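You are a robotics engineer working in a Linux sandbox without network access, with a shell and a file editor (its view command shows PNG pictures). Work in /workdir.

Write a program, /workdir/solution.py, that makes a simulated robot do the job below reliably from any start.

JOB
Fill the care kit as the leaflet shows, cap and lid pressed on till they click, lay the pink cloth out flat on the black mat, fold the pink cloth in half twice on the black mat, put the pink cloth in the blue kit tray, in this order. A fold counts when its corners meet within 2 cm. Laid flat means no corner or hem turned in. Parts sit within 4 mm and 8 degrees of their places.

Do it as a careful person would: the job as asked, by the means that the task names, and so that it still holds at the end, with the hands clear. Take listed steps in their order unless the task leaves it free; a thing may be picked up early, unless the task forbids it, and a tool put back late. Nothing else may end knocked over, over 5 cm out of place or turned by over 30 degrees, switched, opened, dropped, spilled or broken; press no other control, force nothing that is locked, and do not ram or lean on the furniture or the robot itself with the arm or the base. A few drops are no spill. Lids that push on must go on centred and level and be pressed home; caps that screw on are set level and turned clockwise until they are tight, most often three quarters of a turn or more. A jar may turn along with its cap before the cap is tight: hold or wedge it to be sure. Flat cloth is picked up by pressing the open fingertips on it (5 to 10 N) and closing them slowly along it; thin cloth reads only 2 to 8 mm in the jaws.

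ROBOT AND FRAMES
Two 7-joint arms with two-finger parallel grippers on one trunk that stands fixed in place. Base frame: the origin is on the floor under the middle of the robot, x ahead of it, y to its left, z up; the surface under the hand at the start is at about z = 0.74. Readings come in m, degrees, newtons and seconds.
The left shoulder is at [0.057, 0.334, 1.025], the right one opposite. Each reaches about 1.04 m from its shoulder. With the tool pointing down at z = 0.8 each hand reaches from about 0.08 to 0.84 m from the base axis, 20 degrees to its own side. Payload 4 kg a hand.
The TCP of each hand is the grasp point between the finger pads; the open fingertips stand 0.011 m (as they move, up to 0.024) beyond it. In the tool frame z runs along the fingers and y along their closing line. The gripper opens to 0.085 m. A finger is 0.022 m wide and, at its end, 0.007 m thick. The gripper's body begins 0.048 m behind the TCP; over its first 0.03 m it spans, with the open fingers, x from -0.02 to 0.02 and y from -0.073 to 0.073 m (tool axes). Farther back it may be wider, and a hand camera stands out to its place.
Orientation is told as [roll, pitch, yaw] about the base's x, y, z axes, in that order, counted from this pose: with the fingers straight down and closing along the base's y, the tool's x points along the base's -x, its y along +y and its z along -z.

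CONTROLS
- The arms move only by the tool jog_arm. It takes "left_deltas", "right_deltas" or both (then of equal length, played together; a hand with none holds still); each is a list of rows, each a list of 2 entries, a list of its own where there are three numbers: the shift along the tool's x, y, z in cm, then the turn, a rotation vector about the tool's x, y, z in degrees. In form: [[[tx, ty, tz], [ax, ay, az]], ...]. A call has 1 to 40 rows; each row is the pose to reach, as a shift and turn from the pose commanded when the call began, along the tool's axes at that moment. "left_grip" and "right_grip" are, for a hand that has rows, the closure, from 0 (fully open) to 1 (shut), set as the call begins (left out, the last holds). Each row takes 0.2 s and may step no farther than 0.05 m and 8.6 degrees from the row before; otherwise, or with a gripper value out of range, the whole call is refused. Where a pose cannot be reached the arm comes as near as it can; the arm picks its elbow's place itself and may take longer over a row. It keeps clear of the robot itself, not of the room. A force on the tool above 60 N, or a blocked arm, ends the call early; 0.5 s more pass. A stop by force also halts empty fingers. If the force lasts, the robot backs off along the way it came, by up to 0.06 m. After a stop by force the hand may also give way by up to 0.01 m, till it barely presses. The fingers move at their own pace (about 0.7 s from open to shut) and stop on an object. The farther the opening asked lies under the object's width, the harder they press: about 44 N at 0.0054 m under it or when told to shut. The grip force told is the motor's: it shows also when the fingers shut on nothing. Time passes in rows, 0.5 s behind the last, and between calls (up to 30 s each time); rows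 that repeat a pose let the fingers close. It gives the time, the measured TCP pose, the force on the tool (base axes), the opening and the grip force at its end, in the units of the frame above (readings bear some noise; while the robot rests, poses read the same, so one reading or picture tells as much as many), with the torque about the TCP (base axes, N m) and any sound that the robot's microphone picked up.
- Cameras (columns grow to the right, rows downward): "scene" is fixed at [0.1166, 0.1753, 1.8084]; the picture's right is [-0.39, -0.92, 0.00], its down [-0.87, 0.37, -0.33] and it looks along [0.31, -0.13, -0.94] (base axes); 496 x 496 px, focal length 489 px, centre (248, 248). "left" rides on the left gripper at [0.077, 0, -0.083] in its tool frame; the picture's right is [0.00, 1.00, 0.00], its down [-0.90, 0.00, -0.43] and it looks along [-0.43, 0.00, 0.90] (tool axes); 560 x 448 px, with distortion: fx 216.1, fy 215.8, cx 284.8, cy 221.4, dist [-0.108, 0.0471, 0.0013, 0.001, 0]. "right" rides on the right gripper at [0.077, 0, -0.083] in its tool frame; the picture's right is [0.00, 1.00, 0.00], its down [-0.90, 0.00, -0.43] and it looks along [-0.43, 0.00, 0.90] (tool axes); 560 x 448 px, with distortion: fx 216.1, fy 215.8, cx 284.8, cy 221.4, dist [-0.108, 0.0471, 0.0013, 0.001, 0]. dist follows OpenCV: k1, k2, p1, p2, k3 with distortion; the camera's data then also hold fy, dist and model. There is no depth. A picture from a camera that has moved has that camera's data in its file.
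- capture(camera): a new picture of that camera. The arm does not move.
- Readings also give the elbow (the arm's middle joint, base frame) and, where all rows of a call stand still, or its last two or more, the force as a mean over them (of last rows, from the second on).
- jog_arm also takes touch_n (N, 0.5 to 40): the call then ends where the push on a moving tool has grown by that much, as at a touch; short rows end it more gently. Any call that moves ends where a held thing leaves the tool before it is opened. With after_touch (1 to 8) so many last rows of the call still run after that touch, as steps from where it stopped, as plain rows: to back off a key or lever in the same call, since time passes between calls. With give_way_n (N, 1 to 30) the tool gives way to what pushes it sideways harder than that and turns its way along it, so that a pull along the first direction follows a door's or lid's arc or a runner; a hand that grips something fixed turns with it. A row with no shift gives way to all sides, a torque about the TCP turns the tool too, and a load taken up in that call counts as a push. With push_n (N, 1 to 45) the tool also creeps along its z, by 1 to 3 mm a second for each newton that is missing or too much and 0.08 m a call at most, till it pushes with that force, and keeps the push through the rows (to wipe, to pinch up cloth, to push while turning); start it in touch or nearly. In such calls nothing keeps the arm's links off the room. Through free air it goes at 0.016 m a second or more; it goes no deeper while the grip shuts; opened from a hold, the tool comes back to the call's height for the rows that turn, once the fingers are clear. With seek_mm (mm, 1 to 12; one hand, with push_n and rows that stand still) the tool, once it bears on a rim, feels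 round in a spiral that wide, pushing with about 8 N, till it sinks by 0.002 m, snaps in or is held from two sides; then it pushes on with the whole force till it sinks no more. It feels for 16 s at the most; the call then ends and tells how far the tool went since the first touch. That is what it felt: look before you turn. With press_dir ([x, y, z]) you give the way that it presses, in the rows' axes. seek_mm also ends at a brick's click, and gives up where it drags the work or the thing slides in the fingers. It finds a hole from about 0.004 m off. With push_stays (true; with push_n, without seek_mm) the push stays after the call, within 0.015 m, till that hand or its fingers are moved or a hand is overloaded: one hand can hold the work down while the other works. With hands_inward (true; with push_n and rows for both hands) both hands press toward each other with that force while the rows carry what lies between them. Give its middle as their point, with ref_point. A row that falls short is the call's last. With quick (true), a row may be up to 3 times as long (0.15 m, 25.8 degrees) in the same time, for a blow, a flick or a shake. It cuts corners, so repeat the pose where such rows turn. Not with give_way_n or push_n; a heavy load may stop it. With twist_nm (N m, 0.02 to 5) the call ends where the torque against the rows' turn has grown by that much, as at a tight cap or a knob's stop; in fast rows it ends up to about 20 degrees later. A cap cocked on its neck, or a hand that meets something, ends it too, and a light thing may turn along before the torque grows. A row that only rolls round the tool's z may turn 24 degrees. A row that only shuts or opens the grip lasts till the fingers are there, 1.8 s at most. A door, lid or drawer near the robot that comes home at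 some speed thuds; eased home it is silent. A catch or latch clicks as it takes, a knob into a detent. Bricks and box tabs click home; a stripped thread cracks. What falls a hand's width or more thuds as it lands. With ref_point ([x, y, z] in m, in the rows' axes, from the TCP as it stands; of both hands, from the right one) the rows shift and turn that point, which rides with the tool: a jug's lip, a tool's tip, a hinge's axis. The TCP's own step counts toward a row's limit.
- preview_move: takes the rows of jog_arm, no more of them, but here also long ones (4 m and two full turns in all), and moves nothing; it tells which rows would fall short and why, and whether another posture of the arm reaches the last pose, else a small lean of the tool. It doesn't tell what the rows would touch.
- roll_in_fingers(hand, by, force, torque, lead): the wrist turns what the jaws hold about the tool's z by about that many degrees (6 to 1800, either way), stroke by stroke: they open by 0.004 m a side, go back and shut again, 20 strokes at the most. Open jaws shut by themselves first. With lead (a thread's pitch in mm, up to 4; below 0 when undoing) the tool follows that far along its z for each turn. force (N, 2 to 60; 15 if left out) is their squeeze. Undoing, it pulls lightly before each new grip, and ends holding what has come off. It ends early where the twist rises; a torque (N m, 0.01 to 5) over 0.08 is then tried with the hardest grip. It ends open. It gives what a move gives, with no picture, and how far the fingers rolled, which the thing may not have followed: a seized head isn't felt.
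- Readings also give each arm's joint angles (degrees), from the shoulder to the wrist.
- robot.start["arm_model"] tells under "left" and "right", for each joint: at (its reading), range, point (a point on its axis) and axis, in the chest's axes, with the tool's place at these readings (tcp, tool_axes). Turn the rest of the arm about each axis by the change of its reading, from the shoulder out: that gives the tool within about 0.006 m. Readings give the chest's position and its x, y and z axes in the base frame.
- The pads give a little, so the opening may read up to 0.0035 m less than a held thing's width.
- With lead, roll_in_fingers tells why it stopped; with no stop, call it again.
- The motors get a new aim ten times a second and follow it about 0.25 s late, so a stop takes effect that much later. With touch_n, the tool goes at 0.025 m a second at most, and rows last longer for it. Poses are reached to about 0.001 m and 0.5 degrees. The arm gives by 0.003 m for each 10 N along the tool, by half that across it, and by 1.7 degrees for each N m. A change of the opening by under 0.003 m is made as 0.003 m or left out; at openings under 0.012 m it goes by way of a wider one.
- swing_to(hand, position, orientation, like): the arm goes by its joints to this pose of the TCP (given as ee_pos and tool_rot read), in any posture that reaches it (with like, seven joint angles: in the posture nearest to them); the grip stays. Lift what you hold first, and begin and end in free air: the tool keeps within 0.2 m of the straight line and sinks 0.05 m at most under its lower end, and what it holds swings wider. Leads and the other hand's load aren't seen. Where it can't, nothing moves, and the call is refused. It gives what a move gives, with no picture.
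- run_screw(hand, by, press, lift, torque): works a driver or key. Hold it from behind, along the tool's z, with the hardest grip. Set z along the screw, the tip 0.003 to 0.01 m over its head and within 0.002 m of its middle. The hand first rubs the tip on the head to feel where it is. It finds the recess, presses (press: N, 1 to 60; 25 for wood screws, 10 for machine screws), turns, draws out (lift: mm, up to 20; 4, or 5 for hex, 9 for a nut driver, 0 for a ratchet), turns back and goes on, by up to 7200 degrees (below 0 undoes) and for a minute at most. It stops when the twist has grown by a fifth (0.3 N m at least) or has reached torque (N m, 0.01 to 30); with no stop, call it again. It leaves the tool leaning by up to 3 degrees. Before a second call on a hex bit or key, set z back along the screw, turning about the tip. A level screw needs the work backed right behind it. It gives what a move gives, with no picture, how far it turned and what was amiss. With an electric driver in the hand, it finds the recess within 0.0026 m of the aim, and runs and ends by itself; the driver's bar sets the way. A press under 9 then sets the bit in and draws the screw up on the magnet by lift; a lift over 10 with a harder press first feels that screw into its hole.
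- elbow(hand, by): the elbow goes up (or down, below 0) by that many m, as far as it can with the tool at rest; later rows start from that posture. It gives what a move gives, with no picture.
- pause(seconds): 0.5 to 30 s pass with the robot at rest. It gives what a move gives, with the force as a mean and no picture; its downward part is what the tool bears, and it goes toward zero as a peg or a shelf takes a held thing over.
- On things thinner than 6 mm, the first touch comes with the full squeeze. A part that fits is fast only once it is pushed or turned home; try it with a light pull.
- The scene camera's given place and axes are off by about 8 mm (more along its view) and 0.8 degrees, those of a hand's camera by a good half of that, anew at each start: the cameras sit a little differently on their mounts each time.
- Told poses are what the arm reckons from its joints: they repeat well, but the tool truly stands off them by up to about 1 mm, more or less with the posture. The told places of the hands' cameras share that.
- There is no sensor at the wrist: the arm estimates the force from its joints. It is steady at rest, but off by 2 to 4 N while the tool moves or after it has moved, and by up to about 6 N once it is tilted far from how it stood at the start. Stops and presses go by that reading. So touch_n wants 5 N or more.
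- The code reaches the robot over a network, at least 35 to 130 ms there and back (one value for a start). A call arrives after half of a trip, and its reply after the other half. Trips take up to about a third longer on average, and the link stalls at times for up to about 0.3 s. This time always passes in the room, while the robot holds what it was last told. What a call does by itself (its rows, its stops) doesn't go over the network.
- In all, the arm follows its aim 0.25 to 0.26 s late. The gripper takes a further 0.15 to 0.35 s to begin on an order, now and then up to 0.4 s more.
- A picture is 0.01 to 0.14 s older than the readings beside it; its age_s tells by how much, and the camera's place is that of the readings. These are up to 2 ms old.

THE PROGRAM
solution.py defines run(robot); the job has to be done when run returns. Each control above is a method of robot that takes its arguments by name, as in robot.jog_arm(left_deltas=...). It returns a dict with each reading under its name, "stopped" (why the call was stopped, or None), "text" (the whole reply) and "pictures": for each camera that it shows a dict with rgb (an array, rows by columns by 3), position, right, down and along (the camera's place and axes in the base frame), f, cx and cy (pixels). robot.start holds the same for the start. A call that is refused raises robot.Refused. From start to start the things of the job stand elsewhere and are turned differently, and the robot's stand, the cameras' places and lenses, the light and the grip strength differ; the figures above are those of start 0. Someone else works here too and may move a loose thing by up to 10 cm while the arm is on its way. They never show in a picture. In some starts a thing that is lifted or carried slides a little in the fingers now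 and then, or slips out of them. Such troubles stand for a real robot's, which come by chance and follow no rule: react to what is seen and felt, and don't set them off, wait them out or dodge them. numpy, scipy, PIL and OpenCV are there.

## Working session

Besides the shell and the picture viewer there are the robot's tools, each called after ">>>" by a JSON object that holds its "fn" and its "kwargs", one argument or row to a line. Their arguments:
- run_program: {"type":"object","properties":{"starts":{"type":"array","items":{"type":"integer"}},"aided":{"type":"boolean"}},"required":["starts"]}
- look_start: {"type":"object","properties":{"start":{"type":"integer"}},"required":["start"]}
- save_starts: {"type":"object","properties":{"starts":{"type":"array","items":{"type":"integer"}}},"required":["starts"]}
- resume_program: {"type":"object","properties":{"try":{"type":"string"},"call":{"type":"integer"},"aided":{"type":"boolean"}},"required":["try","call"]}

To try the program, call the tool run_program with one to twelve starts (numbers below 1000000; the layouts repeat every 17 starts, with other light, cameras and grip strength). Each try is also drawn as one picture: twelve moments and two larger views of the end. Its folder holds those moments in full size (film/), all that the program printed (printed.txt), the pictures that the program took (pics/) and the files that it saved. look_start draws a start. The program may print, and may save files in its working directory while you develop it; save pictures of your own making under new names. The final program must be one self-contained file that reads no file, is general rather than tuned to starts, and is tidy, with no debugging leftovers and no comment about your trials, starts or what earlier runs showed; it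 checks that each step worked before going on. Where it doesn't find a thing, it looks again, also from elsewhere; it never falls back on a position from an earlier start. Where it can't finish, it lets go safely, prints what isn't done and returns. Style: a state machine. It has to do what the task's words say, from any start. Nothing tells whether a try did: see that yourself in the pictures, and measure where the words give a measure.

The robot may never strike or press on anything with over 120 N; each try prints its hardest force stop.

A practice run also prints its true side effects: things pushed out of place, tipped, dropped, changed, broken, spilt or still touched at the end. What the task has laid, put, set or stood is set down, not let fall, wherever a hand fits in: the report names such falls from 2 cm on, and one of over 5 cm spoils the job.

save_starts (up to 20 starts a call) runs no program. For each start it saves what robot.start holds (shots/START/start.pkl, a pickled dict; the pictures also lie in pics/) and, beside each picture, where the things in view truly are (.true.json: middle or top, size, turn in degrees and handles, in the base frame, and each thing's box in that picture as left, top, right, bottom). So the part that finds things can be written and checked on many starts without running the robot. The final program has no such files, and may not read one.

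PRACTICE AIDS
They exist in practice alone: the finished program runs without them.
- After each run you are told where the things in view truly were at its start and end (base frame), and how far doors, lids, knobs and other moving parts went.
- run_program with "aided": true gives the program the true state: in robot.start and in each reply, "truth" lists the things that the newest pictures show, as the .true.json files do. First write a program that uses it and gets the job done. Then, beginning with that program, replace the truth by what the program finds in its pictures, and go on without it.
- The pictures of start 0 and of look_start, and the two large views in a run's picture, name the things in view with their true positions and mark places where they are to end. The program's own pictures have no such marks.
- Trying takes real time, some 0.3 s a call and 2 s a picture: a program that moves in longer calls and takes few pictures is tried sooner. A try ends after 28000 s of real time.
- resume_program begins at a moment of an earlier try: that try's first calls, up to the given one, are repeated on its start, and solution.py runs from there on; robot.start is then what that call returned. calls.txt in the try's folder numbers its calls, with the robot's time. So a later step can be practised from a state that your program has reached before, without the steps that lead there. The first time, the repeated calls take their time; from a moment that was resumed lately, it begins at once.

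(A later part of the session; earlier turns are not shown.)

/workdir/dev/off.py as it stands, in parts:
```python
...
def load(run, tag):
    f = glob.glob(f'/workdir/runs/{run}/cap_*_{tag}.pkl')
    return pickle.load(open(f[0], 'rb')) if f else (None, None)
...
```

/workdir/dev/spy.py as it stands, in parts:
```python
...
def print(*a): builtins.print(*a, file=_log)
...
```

```bash
cd /workdir && cat dev/e19.py dev/spy.py dev/nokit.py dev/mk.sh dev/res.py dev/mo.py dev/zs.py
```

```text
import random
@dataclass(frozen=True)
class Grip2:
    name: str
    opening: float
    outside: float
    roll: float
    follow: float
    angle: float
GRIPS = [Grip2('D44', .044, .003, .5, .5, 45), Grip2('D36', .036, .003, .5, .5, 45), Grip2('D28', .028, .003, .5, .5, 45), Grip2('DS36', .036, .004, .5, 0, 45),
         Grip2('A37', .037, .002, .5, .5, 0), Grip2('S35', .035, .005, 0, 0, 0), Grip2('L40', .040, .003, .5, .5, 90)]
def _closed_to(self, opening, z):
    pose, grip = self.pose, self.grip
    spot = pose.point + pose.axes[:, 2] * tip_length(grip.opening) + self.inward * (grip.opening - opening) * getattr(grip, 'follow', .5)
    roll = grip.roll * np.sign(self.inward @ towards(pose.heading + 90))
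    return fingertips_on(at(spot, z), pose.heading, pose.pitch, roll, opening)
Hold.closed_to = _closed_to
def _corner_hold(self, hand, tip, hem, side, goal):
    turn = wrap(goal - bearing(hem)); normal = unit(side - (side @ hem) * hem); G = ONE_LAYER
    inward, edge = {0: (normal, tip.point + INSET * hem), 45: (unit(hem + side), tip.point), 90: (hem, tip.point + INSET * normal)}[G.angle]
    twist = wrap(bearing(normal) - bearing(inward)) if G.angle == 45 else 0
    flipped = (spin(turn) @ normal)[0] > 0
    ends = [azimuth(hand, self.mat.world([x, -0.13 * goal / 90, 0])) for x in (-0.2, 0.12)]
    options = []
    for hold in self.holds_at(hand, edge, inward, G, (0, 15, -15)):
        h = hold.pose.heading + turn
        if abs(h + twist - ends[0]) < 135 and abs(h + 2 * twist * flipped - ends[1]) < 135:
            hold = replace(hold, turn=turn + twist); object.__setattr__(hold, 'last', twist if flipped else -twist); object.__setattr__(hold, 'flipped', flipped); options.append(hold)
    return min(options, key=lambda hold: hold.cost, default=None)
ClothMoves.corner_hold = _corner_hold
def _lay(self, holds):
    C0 = SPY.C(); idx = [int(norm(C0 - h.pose.tip).argmin()) for h in holds.values()]; d0 = [norm(C0[i] - h.pose.tip) for i, h in zip(idx, holds.values())]; a0 = self.shape.area / SIDE ** 2
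    ok = self.pinch(holds); jaws = [round(self.hands.opening(h) * 1000, 1) for h in holds]; flipped = holds['left'].flipped
    head = f'LAY {ONE_LAYER.name} flip={int(flipped)} a0={a0:.2f} d0={_i(d0)} jaws={jaws}'
    if not ok: print(head, 'MISS'); return self.let_go(*holds)
    left, right = (self.hands.pose[hand].tip for hand in ('left', 'right'))
    gap, top = norm(left - right), self.mat.world([-0.21, LAY_Y, 0.33]); stations = []
    for share, rise in ((0, 0.12), (0.25, 0.45), (0.5, 0.7), (0.75, 0.9), (1, 1)):
        headings = {hand: hold.pose.heading + share * hold.turn for hand, hold in holds.items()}
        middle = at((left + right) / 2 * (1 - share) + top * share, TABLE + 0.33 * rise)
        stations.append(self.pair_pose(headings, middle, gap, 90 + (1 - share) * (bearing(left - right) - 90)))
    self.carry(stations, 0.035)
    self.hands.feel('left', self.hands.pose['left'].shifted(towards(90) * max(0.01, 0.29 - gap)), 5)
    gap = norm(self.hands.pose['left'].tip - self.hands.pose['right'].tip) - 0.008
    self.carry([self.pair_pose({h: headings[h] + s * holds[h].last for h in holds}, self.mat.world([x, LAY_Y, z]), gap)
                for x, z, s in ((-0.21, 0.33, 0), (-0.21, 0.275, 0), (-0.08, 0.14, .3), (0.07, 0.03, .8), (0.105, 0.025, 1), (0.1, 0.009, 1))], 0.025)
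    self.let_go('left', 'right', wipe=towards(0) * 0.012 * flipped)
    shape = self.look_at_cloth(); C = SPY.C(); F = shape.shortfalls()[0]
    _note(f'{ONE_LAYER.name} f{int(flipped)}')
    print(head, f'gap={gap*1000:.0f} -> a={shape.area / SIDE ** 2:.2f} open={SPY.T("cloth")["lies_open"]} held_z={_i(C[idx, 2] - TABLE)} sides={_i(norm(C - np.roll(C, 1, 0)))}')
    self.looked = True
ClothMoves.lay = _lay
def _inspect(self):
    global ONE_LAYER
    self.count('spread', 9)
    if not getattr(self, 'looked', False): self.look_at_cloth()
    self.looked = False; ONE_LAYER = random.choice(GRIPS)
    return self.spread
ClothJob.inspect = _inspect


# ---- development wrapper
import builtins, time as _time, pickle as _pickle
_log = open('log.txt', 'a', buffering=1)
def print(*a): builtins.print(*a, file=_log)
_NAMES = dict(tin='silver polish tin', blower='red dust blower', mist='blue mist bottle', lid='purple tin lid', cap='orange pump cap', brush='yellow port brush', swab='green swab tube', dropper='brown dropper bottle', tray='blue kit tray', cloth='pink cloth', mat='black mat')
def _r(v, k=1000, n=1): return (np.asarray(v, float) * k).round(n).tolist()
def _i(v): return np.rint(np.asarray(v, float) * 1000).astype(int).tolist()
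class Spy:
    def __init__(s, r):
        s.r = r; s.start = r.start; s.Refused = r.Refused; s.n = 0; s.truth = {}; s.t0 = _time.time(); s.take(r.start); s.last = r.start; s.job = None; s.story = []; s.state = ''; s.dbg = None
    def take(s, out):
        s.truth.update({t['name']: t for t in out.get('truth', [])})
    def T(s, n): return s.truth.get(_NAMES[n])
    def C(s): return np.array(s.T('cloth')['own_corners']) if s.T('cloth') else None
    def __getattr__(s, name):
        def call(**kw):
            out = getattr(s.r, name)(**kw); s.n += 1; s.take(out)
            if name != 'capture': s.last = out
            notes = ' '.join(l for l in out['text'].split('\n') if not l.startswith(('left_', 'right_', 'time_s', 'chest', 'left joints', 'right joints', 'truth')))
            if name == 'capture':
                h = kw['camera']; print(f'  #{s.n} capture {h}')
                if h == 'scene': return out
                cv2.imwrite(f'shot_{s.n:03d}.png', out['pictures'][h]['rgb'][..., ::-1]) if isinstance(s.job, ClothJob) else 0; q = s.job.hands.measured(h); _pickle.dump((out['pictures'][h], (q.point, *q.angles), s.job.hands.opening(h), s.job.hands.mounts.get(h), out.get('truth')), open(f'cap_{s.n:03d}.pkl', 'wb'))
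            else:
                hs = [h for h in ('left', 'right') if h + '_deltas' in kw or kw.get('hand') == h]
                opts = {k: (round(float(v), 2) if isinstance(v, float) else v) for k, v in kw.items() if not k.endswith('deltas') and k not in ('press_dir', 'position', 'orientation', 'like')}
                print(f'  #{s.n} t={out["time_s"]}', opts, *[f"{h[0]} {_r(out[h+'_ee_pos'])} {out[h+'_tool_rot']} F={out[h+'_force']} w={out[h+'_gripper_width']*1000:.1f}/{out[h+'_gripper_force']}" for h in hs], notes[:260])
                if getattr(s.job, 'held', None) and s.T(s.job.held[0]): t = s.T(s.job.held[0]); print('      inhand', s.job.held[0], _r(np.array(t['centre']) - out['right_ee_pos'], n=0), t['tilt'])
                if isinstance(s.job, ClothJob) and s.job.mat and s.T('cloth'): print('      cloth', _i(s.C() - s.job.mat.origin), s.T('cloth').get('lies_open'))
            return out
        return call
def _trace(cls, name, show=None):
    f = getattr(cls, name)
    def g(self, *a, **k):
        if show is None:
            SPY.job = self; SPY.state = name; print(f'STATE {name} t={SPY.last.get("time_s")} wall={_time.time()-SPY.t0:.0f}')
        out = f(self, *a, **k)
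        if show: print('   ', name, show(self, out, *a))
        return out
    g.__name__ = name
    setattr(cls, name, g)
def _tracef(name, show):
    f = globals()[name]
    def g(*a, **k):
        out = f(*a, **k); print('   ', name, show(out, *a)); return out
    globals()[name] = g
def _err(n, p):
    t = SPY.T(n)
    return f'{n} {_r(p)}' + (f' err {_r((np.array(p) - t["centre"])[:2])} z {t["foot_top_z"]} tilt {t["tilt"]}' if t else '')
_PN = {id(p): n for n, p in PARTS.items()}
_HELP = {'empty_pockets', 'standing', 'short_of_goal', 'holds', 'let_go_', 'look_at_cloth'}
for _c in (KitJob, ClothJob):
    for _n in [n for n, f in vars(_c).items() if hasattr(f, '__code__') and n not in _HELP and f.__code__.co_argcount == 1 and not f.__code__.co_flags & 4]: _trace(_c, _n)
_trace(KitJob, 'measure', lambda s, o, n, *a: None if o is None else _err(n, o))
_trace(KitJob, 'picking_pose', lambda s, o, n: (n, o.angles.round()))
_trace(Part, 'spot', lambda s, o, *a: (_err(_PN[id(s)], o[0]), round(float(o[1]), 2)))
_tracef('align', lambda o, *a: (_r(o[0].origin[:2]), round(o[0].turn, 2), None if o[1] is None else _r(o[1]), round(float(o[2]), 2)))
_tracef('centre_of_rings', lambda o, v, g, *a: (_r(o), 'moved', _r((o - g)[:2])))

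def _px(p): return tuple(int(round(x)) for x in ((SPY.dbg[1][1] + .27 - p[1]) * 1000, (SPY.dbg[1][0] + .27 - p[0]) * 1000))
def _save(): cv2.imwrite(SPY.dbg[2], SPY.dbg[0])
def _note(text):
    SPY.story.append(text); print('  NOTE', text)
    if SPY.dbg: SPY.dbg[3] += 1; cv2.putText(SPY.dbg[0], text, (4, 540 - 24 * SPY.dbg[3]), 0, .8, (0, 255, 255), 2, cv2.LINE_AA); _save()
def _drawn(o, view, middle, room, z=TABLE):
    shape, whole = o
    if shape is None or not whole: return None
    cells = at(middle, z) + grid(0.27, 0.001)[::-1]
    im = np.ascontiguousarray(square(np.stack([view.sample(view.rgb[..., k], cells) for k in (2, 1, 0)], -1)).astype(np.uint8))
    im[square((room.gap(cells) > 0) & (room.gap(cells) < .006))] = (0, 0, 200)
    SPY.dbg = [im, middle, f'dbg_{SPY.n:03d}.png', 0]
    for t in shape.tips:
        c = (0, 255, 0) if t.flaw < 2 else (0, 160, 255)
        cv2.circle(im, _px(t.point), 5, c, 1, cv2.LINE_AA); cv2.putText(im, f'{t.flaw:.1f}', np.add(_px(t.point), (7, -5)).tolist(), 0, .6, c, 1, cv2.LINE_AA)
    C = SPY.C()
    if C is not None:
        for k, c in enumerate(C):
            cv2.drawMarker(im, _px(c), (255, 255, 0), cv2.MARKER_TILTED_CROSS, 7); cv2.putText(im, f'c{k}' + (f':{(c[2]-TABLE)*1000:.0f}' if c[2] > TABLE + .0075 else ''), np.add(_px(c), (5, 18)).tolist(), 0, .6, (255, 255, 0), 1, cv2.LINE_AA)
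    _note(f'{shape.area / SIDE ** 2 * 100:.0f}'); print('    open', SPY.T('cloth') and SPY.T('cloth').get('lies_open'))
    if C is not None and SPY.state.startswith('check'): d = np.sort([norm(C[i] - C[j]) for i in range(4) for j in range(i)]); _note(f'gap{_i(d[1])}' if shape.area > 0.034 else f'all{_i(d[-1])}')
    return round(shape.area, 4), [(_i(t.point[:2] - room.mat.origin[:2]), round(t.angle), round(float(t.flaw), 1)) for t in shape.tips]
_tracef('cloth_shape', _drawn)
_tracef('hem_shift', lambda o, *a: _r(o))
def _slid(s, o, way):
    cv2.arrowedLine(SPY.dbg[0], _px(way[0].tip), _px(way[-1].tip), (0, 0, 255), 2, cv2.LINE_AA, tipLength=.1); _save(); SPY.story.append('S')
    return [(_i(q.tip - s.mat.origin), q.angles.round().tolist()) for q in way]
_trace(ClothMoves, 'slide', _slid)
def _pinched(s, o, holds):
    out = []
    for h, hold in holds.items():
        p = hold.pose.point + hold.pose.axes[:, 2] * tip_length(hold.grip.opening); y = hold.pose.axes[:, 1] * hold.grip.opening / 2
        cv2.line(SPY.dbg[0], _px(p - y), _px(p + y), (255, 0, 0) if s.holding(h) else (0, 0, 255), 2, cv2.LINE_AA); cv2.putText(SPY.dbg[0], h[0], np.add(_px(p), (6, 0)).tolist(), 0, .6, (255, 0, 0), 1, cv2.LINE_AA)
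        out.append((h, hold.pose.angles.round().tolist(), round(hold.turn), s.hands.opening(h)))
    _save(); SPY.story.append('P' + '/'.join(f'{s.hands.opening(h) * 1000:.1f}' for h in holds))
    return out
_trace(ClothMoves, 'pinch', _pinched)
_trace(Shape, 'shortfalls', lambda s, o: _i(o[1]))
_run = run
def run(robot):
    global SPY
    SPY = Spy(robot)
    try: _run(SPY)
    finally: print('STORY', ' '.join(SPY.story))
    builtins.print(" ".join(SPY.story)[-120:])


def _run(robot):
    hands = Hands(robot); kit = SPY.job = KitJob(hands)
    for hand in ('left', 'right'): hands.swing(hand, REST[hand])
    kit.tray = Place(at(SPY.T('tray')['centre'], TABLE))
    for n in KIT_ORDER: kit.seated[n] = kit.tray.local(kit.seat_of(n))
    try: ClothJob(hands, kit.tray, kit.standing()).run()
    except GiveUp as reason: print('Not done:', reason)
#!/bin/bash
# mk.sh [extra dev files]: build solution.py with the development wrapper
cd /workdir; cat src/*.py dev/spy.py "$@" > solution.py; python3 -m py_compile solution.py


# ---- set-up for resumed experiments (aided): truth for mat and tray, no obstacles
def setup(robot):
    robot.start = robot.pause(seconds=0.5)
    hands = Hands(robot); kit = KitJob(hands)
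    kit.tray = Place(np.array([0.425, -0.26, TABLE]))
    for n in KIT_ORDER: kit.seated[n] = kit.tray.local(kit.seat_of(n))
    job = SPY.job = ClothJob(hands, kit.tray, kit.standing())
    job.mat = Place(np.array([0.432, 0.08, TABLE]))
    job.room = Room(job.mat, [], job.tray, job.standing)
    job.room.gaps = np.maximum(job.mat.origin[0] + 0.2 - square(job.mat.origin + grid(0.6, Room.STEP))[..., 0], 0)
    return job
def variant():
    f = '/workdir/dev/counter'; n = int(open(f).read()); open(f, 'w').write(str(n + 1)); return n
def shot(job, tag, hand='left'):
    v = job.hands.look(hand); cv2.imwrite(f'shot_{SPY.n:03d}_{tag}.png', v.rgb[..., ::-1].astype(np.uint8)); return v
"""montage of saved debug images: mo.py RUNNO glob slice cols scale"""
import sys, glob, os, re, cv2, numpy as np
no, pat, sl, cols, sc = sys.argv[1], sys.argv[2], sys.argv[3], int(sys.argv[4]), float(sys.argv[5])
L = []
for d in sorted([d for n in no.split(',') for d in glob.glob(f'/workdir/runs/{n}*')], key=lambda d: (d.split('/')[-1][:3], int(re.findall(r'\d+', d)[-1]))):
    fs = sorted(glob.glob(d + '/' + pat))
    fs = eval(f'fs[{sl}]') if fs else []
    for f in ([fs] if isinstance(fs, str) else fs):
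        im = cv2.imread(f)
        im = cv2.resize(im, None, fx=sc, fy=sc, interpolation=cv2.INTER_AREA if sc < 1 else cv2.INTER_CUBIC)
        cv2.putText(im, d.split('_', 1)[-1].replace('start', 's') + ' ' + os.path.basename(f)[:-4], (4, 14), 0, 0.5, (0, 255, 255), 1, cv2.LINE_AA)
        L.append(im)
H = max(i.shape[0] for i in L); W = max(i.shape[1] for i in L)
L = [np.pad(i, ((0, H - i.shape[0]), (0, W - i.shape[1]), (0, 0))) for i in L]
while len(L) % cols: L.append(np.zeros_like(L[0]))
cv2.imwrite('/workdir/v/m.png', np.vstack([np.hstack(L[i:i + cols]) for i in range(0, len(L), cols)]))
import sys, glob, cv2, numpy as np
fs=sorted(glob.glob(f'/workdir/runs/{sys.argv[1]}*/shot*.png'))
Z=[cv2.imread(f)[170:310, 200:368] for f in fs if f.endswith('_z.png')]
L=[cv2.resize(cv2.imread(f)[:400], None, fx=.75, fy=.75, interpolation=cv2.INTER_AREA) for f in fs if not f.endswith('_z.png')]
def sheet(L, cols):
    while len(L)%cols: L.append(np.zeros_like(L[0]))
    return [np.hstack(L[i:i+cols]) for i in range(0,len(L),cols)]
cv2.imwrite('/workdir/v/m.png', np.vstack(sheet(Z,int(sys.argv[2])) if len(sys.argv)>2 else sheet(Z,10)+sheet(L,4)))
```

```bash
cd /workdir && python3 dev/mo.py 047 'dbg*' ':' 9 0.37 && python3 -c "
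import cv2; print(cv2.imread('v/m.png').shape)" && grep -h -E "^LAY|Interrupted" runs/047*/log.txt | head -70
```

```text
(2000, 1800, 3)
LAY S35 flip=1 a0=0.46 d0=[21, 36] jaws=[2.0, 2.0] gap=262 -> a=0.86 open=0.88 held_z=[17, 11] sides=[296, 285, 279, 248]
LAY DS36 flip=1 a0=0.86 d0=[21, 17] jaws=[0.0, 2.0] MISS
LAY L40 flip=0 a0=0.89 d0=[21, 12] jaws=[1.7, 1.7] gap=252 -> a=0.89 open=0.91 held_z=[1, 1] sides=[283, 277, 269, 245]
LAY S35 flip=0 a0=0.89 d0=[20, 9] jaws=[1.7, 0.0] MISS
LAY S35 flip=1 a0=0.90 d0=[26, 15] jaws=[2.0, 1.7] gap=258 -> a=0.95 open=0.96 held_z=[10, 18] sides=[264, 289, 292, 261]
Interrupted: the hand fell short
Interrupted: the hand fell short
LAY L40 flip=1 a0=0.95 d0=[32, 20] jaws=[1.3, 1.7] gap=263 -> a=0.78 open=0.8 held_z=[9, 28] sides=[286, 176, 278, 210]
LAY DS36 flip=1 a0=0.72 d0=[9, 15] jaws=[0.0, 1.7] MISS
LAY D36 flip=1 a0=0.74 d0=[10, 16] jaws=[0.8, 1.7] gap=233 -> a=0.52 open=0.55 held_z=[1, 11] sides=[273, 183, 178, 195]
LAY D28 flip=1 a0=0.66 d0=[11, 11] jaws=[0.0, 0.0] MISS
LAY D28 flip=0 a0=0.70 d0=[13, 9] jaws=[0.0, 0.8] MISS
LAY D36 flip=1 a0=0.70 d0=[14, 12] jaws=[2.1, 1.7] gap=259 -> a=0.94 open=0.96 held_z=[23, 2] sides=[289, 264, 258, 283]
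LAY D28 flip=1 a0=0.80 d0=[7, 8] jaws=[0.0, 0.0] MISS
LAY D44 flip=1 a0=0.80 d0=[14, 17] jaws=[2.0, 1.5] gap=253 -> a=0.97 open=0.97 held_z=[7, 11] sides=[282, 291, 275, 248]
LAY D44 flip=1 a0=0.97 d0=[15, 17] jaws=[2.0, 2.0] gap=253 -> a=0.97 open=0.97 held_z=[13, 20] sides=[284, 271, 260, 258]
LAY DS36 flip=1 a0=0.97 d0=[8, 10] jaws=[3.5, 2.0] gap=263 -> a=0.93 open=0.94 held_z=[15, 13] sides=[281, 285, 255, 242]
LAY A37 flip=1 a0=0.93 d0=[19, 19] jaws=[1.5, 2.0] gap=257 -> a=0.86 open=0.87 held_z=[2, 6] sides=[238, 279, 211, 259]
LAY D28 flip=0 a0=0.86 d0=[19, 14] jaws=[0.0, 1.5] MISS
LAY D28 flip=1 a0=0.85 d0=[10, 8] jaws=[2.7, 1.5] gap=242 -> a=0.95 open=0.97 held_z=[14, 11] sides=[283, 295, 259, 246]
LAY D44 flip=1 a0=0.95 d0=[16, 16] jaws=[2.0, 2.0] gap=277 -> a=0.94 open=0.94 held_z=[13, 12] sides=[270, 278, 236, 243]
LAY S35 flip=1 a0=0.75 d0=[18, 19] jaws=[2.1, 0.0] MISS
LAY D44 flip=1 a0=0.75 d0=[17, 17] jaws=[1.6, 1.6] gap=253 -> a=0.93 open=0.95 held_z=[23, 11] sides=[249, 294, 276, 239]
LAY D44 flip=1 a0=0.93 d0=[18, 9] jaws=[1.6, 2.1] gap=236 -> a=0.91 open=0.94 held_z=[19, 10] sides=[273, 253, 251, 265]
LAY D36 flip=0 a0=0.91 d0=[37, 11] jaws=[2.9, 2.1] gap=254 -> a=0.85 open=0.87 held_z=[16, 25] sides=[262, 252, 237, 281]
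LAY D36 flip=1 a0=0.85 d0=[12, 13] jaws=[2.1, 1.6] gap=278 -> a=0.95 open=0.97 held_z=[10, 11] sides=[279, 284, 281, 280]
LAY D44 flip=1 a0=0.95 d0=[17, 20] jaws=[1.6, 1.6] gap=233 -> a=0.87 open=0.86 held_z=[2, 14] sides=[225, 271, 234, 290]
LAY A37 flip=0 a0=0.87 d0=[10, 22] jaws=[1.6, 2.1] gap=276 -> a=0.84 open=0.85 held_z=[9, 19] sides=[221, 271, 228, 294]
LAY L40 flip=1 a0=0.84 d0=[16, 20] jaws=[1.6, 0.0] MISS
LAY L40 flip=1 a0=0.73 d0=[21, 20] jaws=[2.1, 2.1] gap=221 -> a=0.78 open=0.8 held_z=[2, 21] sides=[209, 294, 192, 254]
LAY D36 flip=1 a0=0.78 d0=[15, 15] jaws=[1.6, 0.0] MISS
LAY L40 flip=0 a0=0.77 d0=[36, 36] jaws=[2.3, 4.7] gap=204 -> a=0.73 open=0.76 held_z=[4, 37] sides=[196, 279, 177, 225]
LAY L40 flip=1 a0=0.73 d0=[19, 17] jaws=[1.5, 0.0] MISS
LAY DS36 flip=0 a0=0.74 d0=[20, 13] jaws=[1.5, 1.5] gap=282 -> a=0.97 open=0.98 held_z=[10, 18] sides=[270, 285, 289, 272]
LAY S35 flip=0 a0=0.97 d0=[16, 18] jaws=[1.5, 0.0] MISS
LAY D44 flip=1 a0=0.97 d0=[16, 31] jaws=[1.5, 2.0] gap=247 -> a=0.94 open=0.94 held_z=[5, 1] sides=[258, 273, 269, 285]
LAY D28 flip=0 a0=0.94 d0=[8, 11] jaws=[0.0, 0.0] MISS
LAY A37 flip=0 a0=0.94 d0=[18, 25] jaws=[2.0, 2.5] gap=247 -> a=0.91 open=0.91 held_z=[4, 1] sides=[247, 292, 242, 277]
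LAY A37 flip=1 a0=0.91 d0=[8, 18] jaws=[1.5, 2.5] gap=264 -> a=0.78 open=0.79 held_z=[5, 2] sides=[214, 255, 232, 283]
LAY D44 flip=1 a0=0.75 d0=[15, 19] jaws=[0.0, 1.6] MISS
LAY D36 flip=1 a0=0.82 d0=[14, 13] jaws=[1.6, 0.6] gap=282 -> a=0.48 open=0.47 held_z=[26, 1] sides=[149, 276, 266, 93]
LAY L40 flip=1 a0=0.65 d0=[20, 57] jaws=[1.9, 3.2] gap=244 -> a=0.64 open=0.66 held_z=[1, 25] sides=[81, 274, 186, 262]
LAY D44 flip=1 a0=0.80 d0=[20, 19] jaws=[1.5, 1.5] gap=259 -> a=0.97 open=0.99 held_z=[18, 11] sides=[283, 294, 282, 258]
LAY D36 flip=1 a0=0.97 d0=[16, 15] jaws=[1.5, 1.5] gap=259 -> a=0.94 open=0.96 held_z=[12, 10] sides=[266, 270, 275, 283]
LAY D44 flip=0 a0=0.94 d0=[18, 17] jaws=[1.5, 1.5] gap=282 -> a=0.94 open=0.94 held_z=[11, 2] sides=[293, 267, 249, 284]
LAY D36 flip=0 a0=0.94 d0=[15, 15] jaws=[0.0, 1.9] MISS
LAY A37 flip=0 a0=0.94 d0=[23, 18] jaws=[1.9, 2.3] gap=247 -> a=0.92 open=0.94 held_z=[16, 1] sides=[252, 274, 277, 271]
LAY L40 flip=0 a0=0.92 d0=[25, 15] jaws=[2.3, 1.5] gap=242 -> a=0.87 open=0.9 held_z=[11, 13] sides=[243, 275, 240, 285]
LAY D28 flip=1 a0=0.87 d0=[8, 9] jaws=[1.9, 1.5] gap=264 -> a=0.84 open=0.87 held_z=[3, 2] sides=[222, 286, 227, 275]
LAY L40 flip=0 a0=0.71 d0=[22, 20] jaws=[2.0, 2.0] gap=220 -> a=0.90 open=0.93 held_z=[1, 1] sides=[282, 280, 248, 273]
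LAY L40 flip=0 a0=0.90 d0=[20, 17] jaws=[2.0, 2.0] gap=223 -> a=0.91 open=0.94 held_z=[1, 1] sides=[285, 287, 242, 273]
LAY L40 flip=1 a0=0.91 d0=[29, 22] jaws=[2.0, 2.0] gap=223 -> a=0.77 open=0.79 held_z=[18, 1] sides=[271, 186, 295, 201]
Interrupted: the hand fell short
Interrupted: the hand fell short
LAY D28 flip=1 a0=0.77 d0=[12, 11] jaws=[1.6, 1.6] gap=265 -> a=0.97 open=0.98 held_z=[11, 11] sides=[288, 282, 274, 279]
LAY L40 flip=1 a0=0.97 d0=[22, 21] jaws=[1.6, 2.0] gap=228 -> a=0.77 open=0.8 held_z=[15, 1] sides=[268, 184, 288, 204]
LAY L40 flip=0 a0=0.77 d0=[30, 40] jaws=[2.4, 6.8] gap=238 -> a=0.76 open=0.78 held_z=[19, 24] sides=[262, 174, 288, 188]
LAY D36 flip=0 a0=0.50 d0=[14, 16] jaws=[1.9, 2.4] gap=282 -> a=0.51 open=0.53 held_z=[8, 1] sides=[233, 137, 271, 282]
LAY S35 flip=1 a0=0.61 d0=[19, 17] jaws=[1.6, 0.0] MISS
LAY D44 flip=1 a0=0.68 d0=[22, 17] jaws=[1.6, 1.6] gap=246 -> a=0.92 open=0.95 held_z=[13, 15] sides=[258, 279, 286, 267]
```

View /workdir/v/m.png

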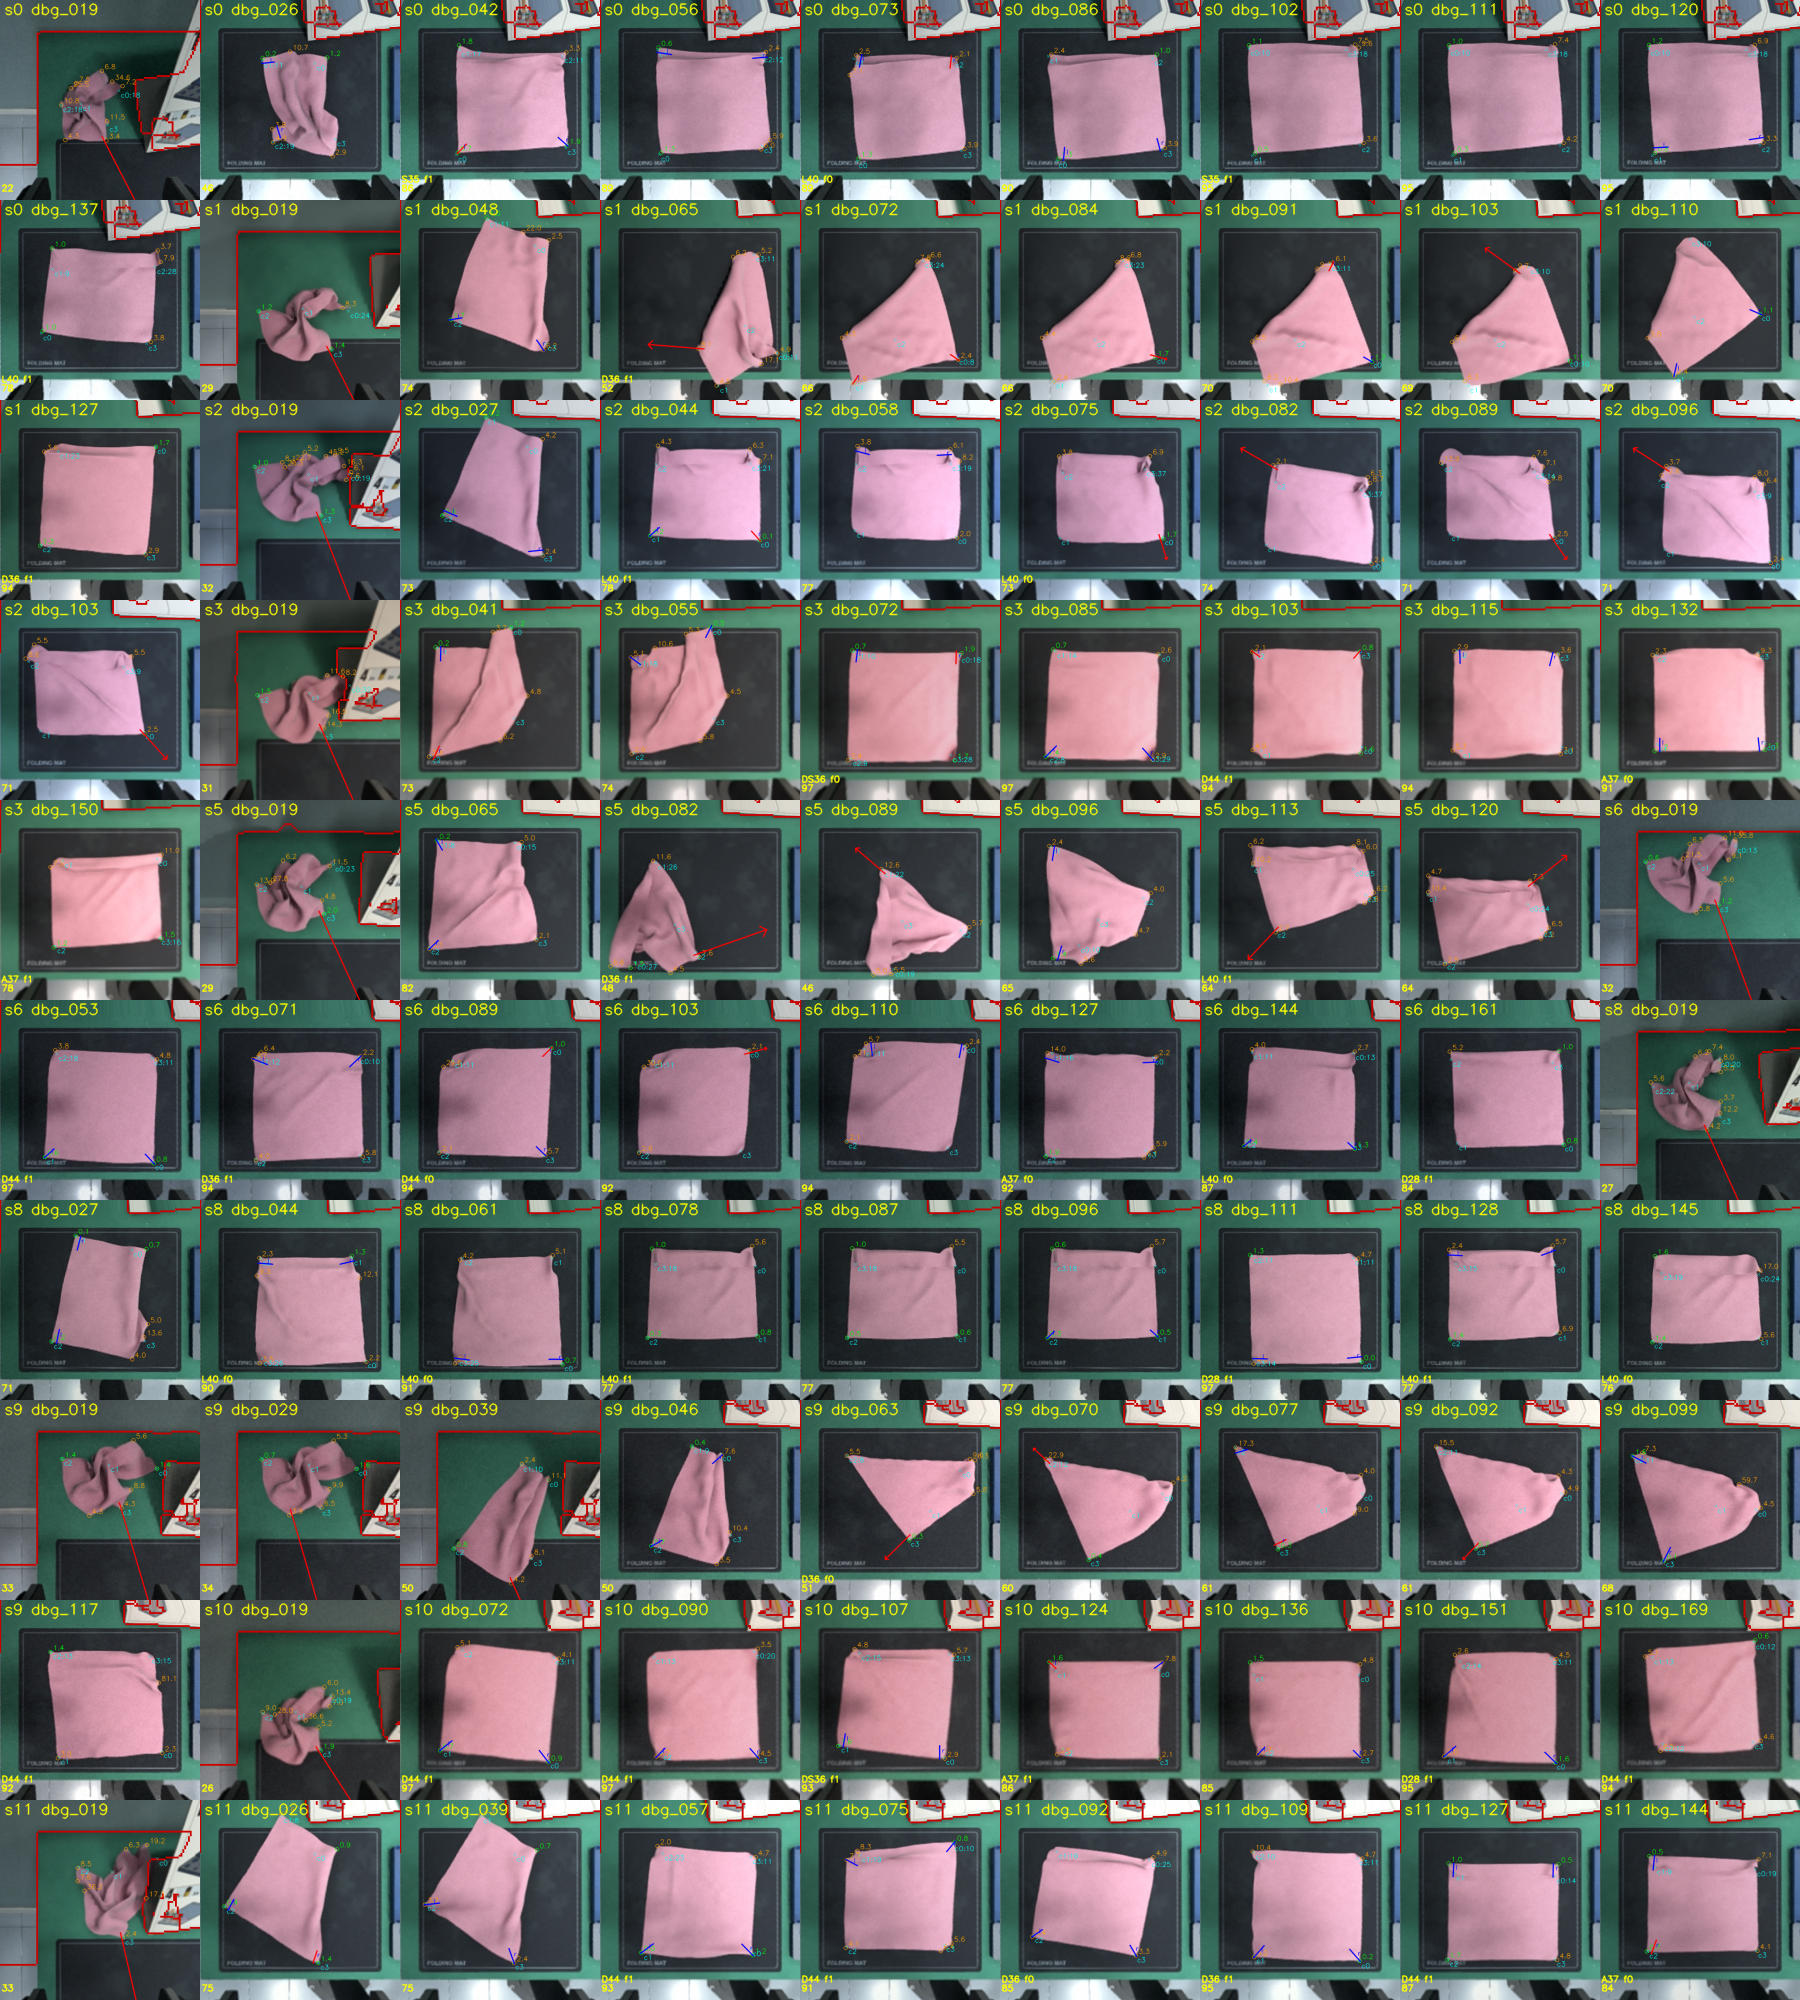

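```bash
cd /workdir && for s in 0 8; do grep -B9 -A3 "Interrupted" runs/047_start$s/log.txt | grep -v "cloth \[" | cut -c1-420 | head -16; echo; done; python3 - <<'E'
import pickle,glob
f=sorted(glob.glob('runs/047_start10/cap_*.pkl'))[-1]
t=pickle.load(open(f,'rb'))[-1]
print([x for x in t if x['name']=='pink cloth'])
E
```

```text
  NOTE S35 f1
LAY S35 flip=1 a0=0.90 d0=[26, 15] jaws=[2.0, 1.7] gap=258 -> a=0.95 open=0.96 held_z=[10, 18] sides=[264, 289, 292, 261]
STATE spread t=244.9 wall=646
  #103 t=248.9 {'left_grip': 0.56} l [620.4, 398.1, 779.0] [0.5, 0.1, 175.8] F=[-1.2, 0.6, 0.2] w=37.0/0.0 
  #104 t=253.8 {'right_grip': 0.56} r [331.6, 324.1, 901.0] [-2.5, 29.3, -172.9] F=[0.7, -1.7, 0.2] w=37.0/0.0 right hand out of reach, approached as far as the arm can: row 19 (row 19: the arm would meet the other arm; short by 0.017 m and 0.0 degrees)
  #105 t=254.6 {'right_grip': 0.56} r [331.9, 323.6, 901.3] [-2.6, 29.3, -172.9] F=[0.7, -1.6, 0.1] w=37.0/0.1 right hand out of reach, approached as far as the arm can: row 1 (row 1: the arm would meet the other arm; short by 0.033 m and 1.0 degrees)
Interrupted: the hand fell short
STATE recover t=254.6 wall=658
  #106 t=255.8 {'left_grip': 0.53, 'right_grip': 0.53} l [620.4, 397.8, 779.5] [0.5, 0.1, 175.8] F=[0.1, 1.0, -1.8] w=39.9/0.1 r [331.8, 323.6, 901.4] [-2.6, 29.3, -172.9] F=[0.8, -1.5, 0.2] w=40.9/0.0 
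--
    open 0.96
    cloth_shape (0.0841, [([-116, -172], 93, 4.2), ([151, -149], 99, 7.4), ([148, 138], 100, 1.0), ([-144, 123], 90, 0.3)])
STATE spread t=266.4 wall=681
  #112 t=270.5 {'left_grip': 0.56} l [620.6, 397.3, 779.7] [0.3, 0.1, 176.6] F=[-0.1, 2.1, -0.3] w=37.6/0.0 
  #113 t=275.2 {'right_grip': 0.56} r [327.3, 333.7, 900.2] [-2.6, 29.3, -174.1] F=[1.3, -1.6, -0.9] w=37.0/0.0 right hand out of reach, approached as far as the arm can: row 20 (row 20: the arm would meet the other arm; short by 0.01 m and 0.0 degrees)
  #114 t=276.0 {'right_grip': 0.56} r [326.9, 334.0, 898.6] [-2.8, 29.3, -174.1] F=[1.2, -1.3, -0.5] w=37.0/0.1 right hand out of reach, approached as far as the arm can: row 1 (row 1: the arm would meet the other arm; short by 0.031 m and 1.0 degrees)

  NOTE L40 f1
LAY L40 flip=1 a0=0.91 d0=[29, 22] jaws=[2.0, 2.0] gap=223 -> a=0.77 open=0.79 held_z=[18, 1] sides=[271, 186, 295, 201]
STATE spread t=182.3 wall=457
  #79 t=186.2 {'left_grip': 0.59} l [707.1, 198.5, 778.8] [0.0, -0.2, 176.9] F=[-0.1, 0.2, 0.3] w=35.6/0.1 
  #80 t=189.9 {'right_grip': 0.59} r [482.5, 140.6, 907.8] [-2.5, 2.2, 179.5] F=[1.4, -1.0, 0.2] w=34.8/0.1 right hand out of reach, approached as far as the arm can: row 15 (row 15: the arm would meet the other arm; short by 0.032 m and 2.0 degrees)
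  #81 t=190.7 {'right_grip': 0.59} r [482.4, 140.7, 907.7] [-2.5, 2.2, 179.5] F=[1.5, -1.0, 0.1] w=34.8/0.0 right hand out of reach, approached as far as the arm can: row 1 (row 1: the arm would meet the other arm; short by 0.036 m and 1.0 degrees)
Interrupted: the hand fell short
STATE recover t=190.7 wall=466
  #82 t=191.7 {'left_grip': 0.53, 'right_grip': 0.53} l [707.0, 198.6, 778.8] [0.0, -0.2, 176.9] F=[0.5, 1.6, 0.9] w=40.4/0.1 r [482.4, 140.6, 907.7] [-2.5, 2.2, 179.5] F=[1.4, -1.0, 0.0] w=40.0/0.0 
--
    open 0.79
    cloth_shape (0.0681, [([-98, -155], 95, 0.6), ([145, -140], 74, 5.5), ([140, 129], 92, 1.0), ([-102, 143], 85, 0.5)])
STATE spread t=201.3 wall=484
  #88 t=205.2 {'left_grip': 0.56} l [706.7, 193.9, 779.1] [0.4, -0.1, 174.6] F=[0.9, 0.4, 0.3] w=36.8/0.0 
  #89 t=209.0 {'right_grip': 0.56} r [482.1, 131.9, 909.3] [-0.1, 2.4, 178.3] F=[-1.2, -1.2, -0.3] w=36.8/0.1 right hand out of reach, approached as far as the arm can: row 15 (row 15: the arm would meet the other arm; short by 0.037 m and 2.0 degrees)
  #90 t=209.8 {'right_grip': 0.56} r [482.0, 131.8, 909.4] [-0.1, 2.4, 178.3] F=[-1.2, -1.2, -0.4] w=36.8/0.1 right hand out of reach, approached as far as the arm can: row 1 (row 1: the arm would meet the other arm; short by 0.037 m and 1.0 degrees)

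[{'name': 'pink cloth', 'centre': [0.485, 0.122, 0.742], 'corners': [[0.354, 0.244, 0.749], [0.368, -0.029, 0.742], [0.638, -0.015, 0.752], [0.601, 0.275, 0.745]], 'top_z': 0.765, 'own_corners': [[0.638, -0.015, 0.752], [0.597, 0.26, 0.753], [0.363, 0.231, 0.752], [0.368, -0.012, 0.741]], 'lies_open': 0.94}]
```

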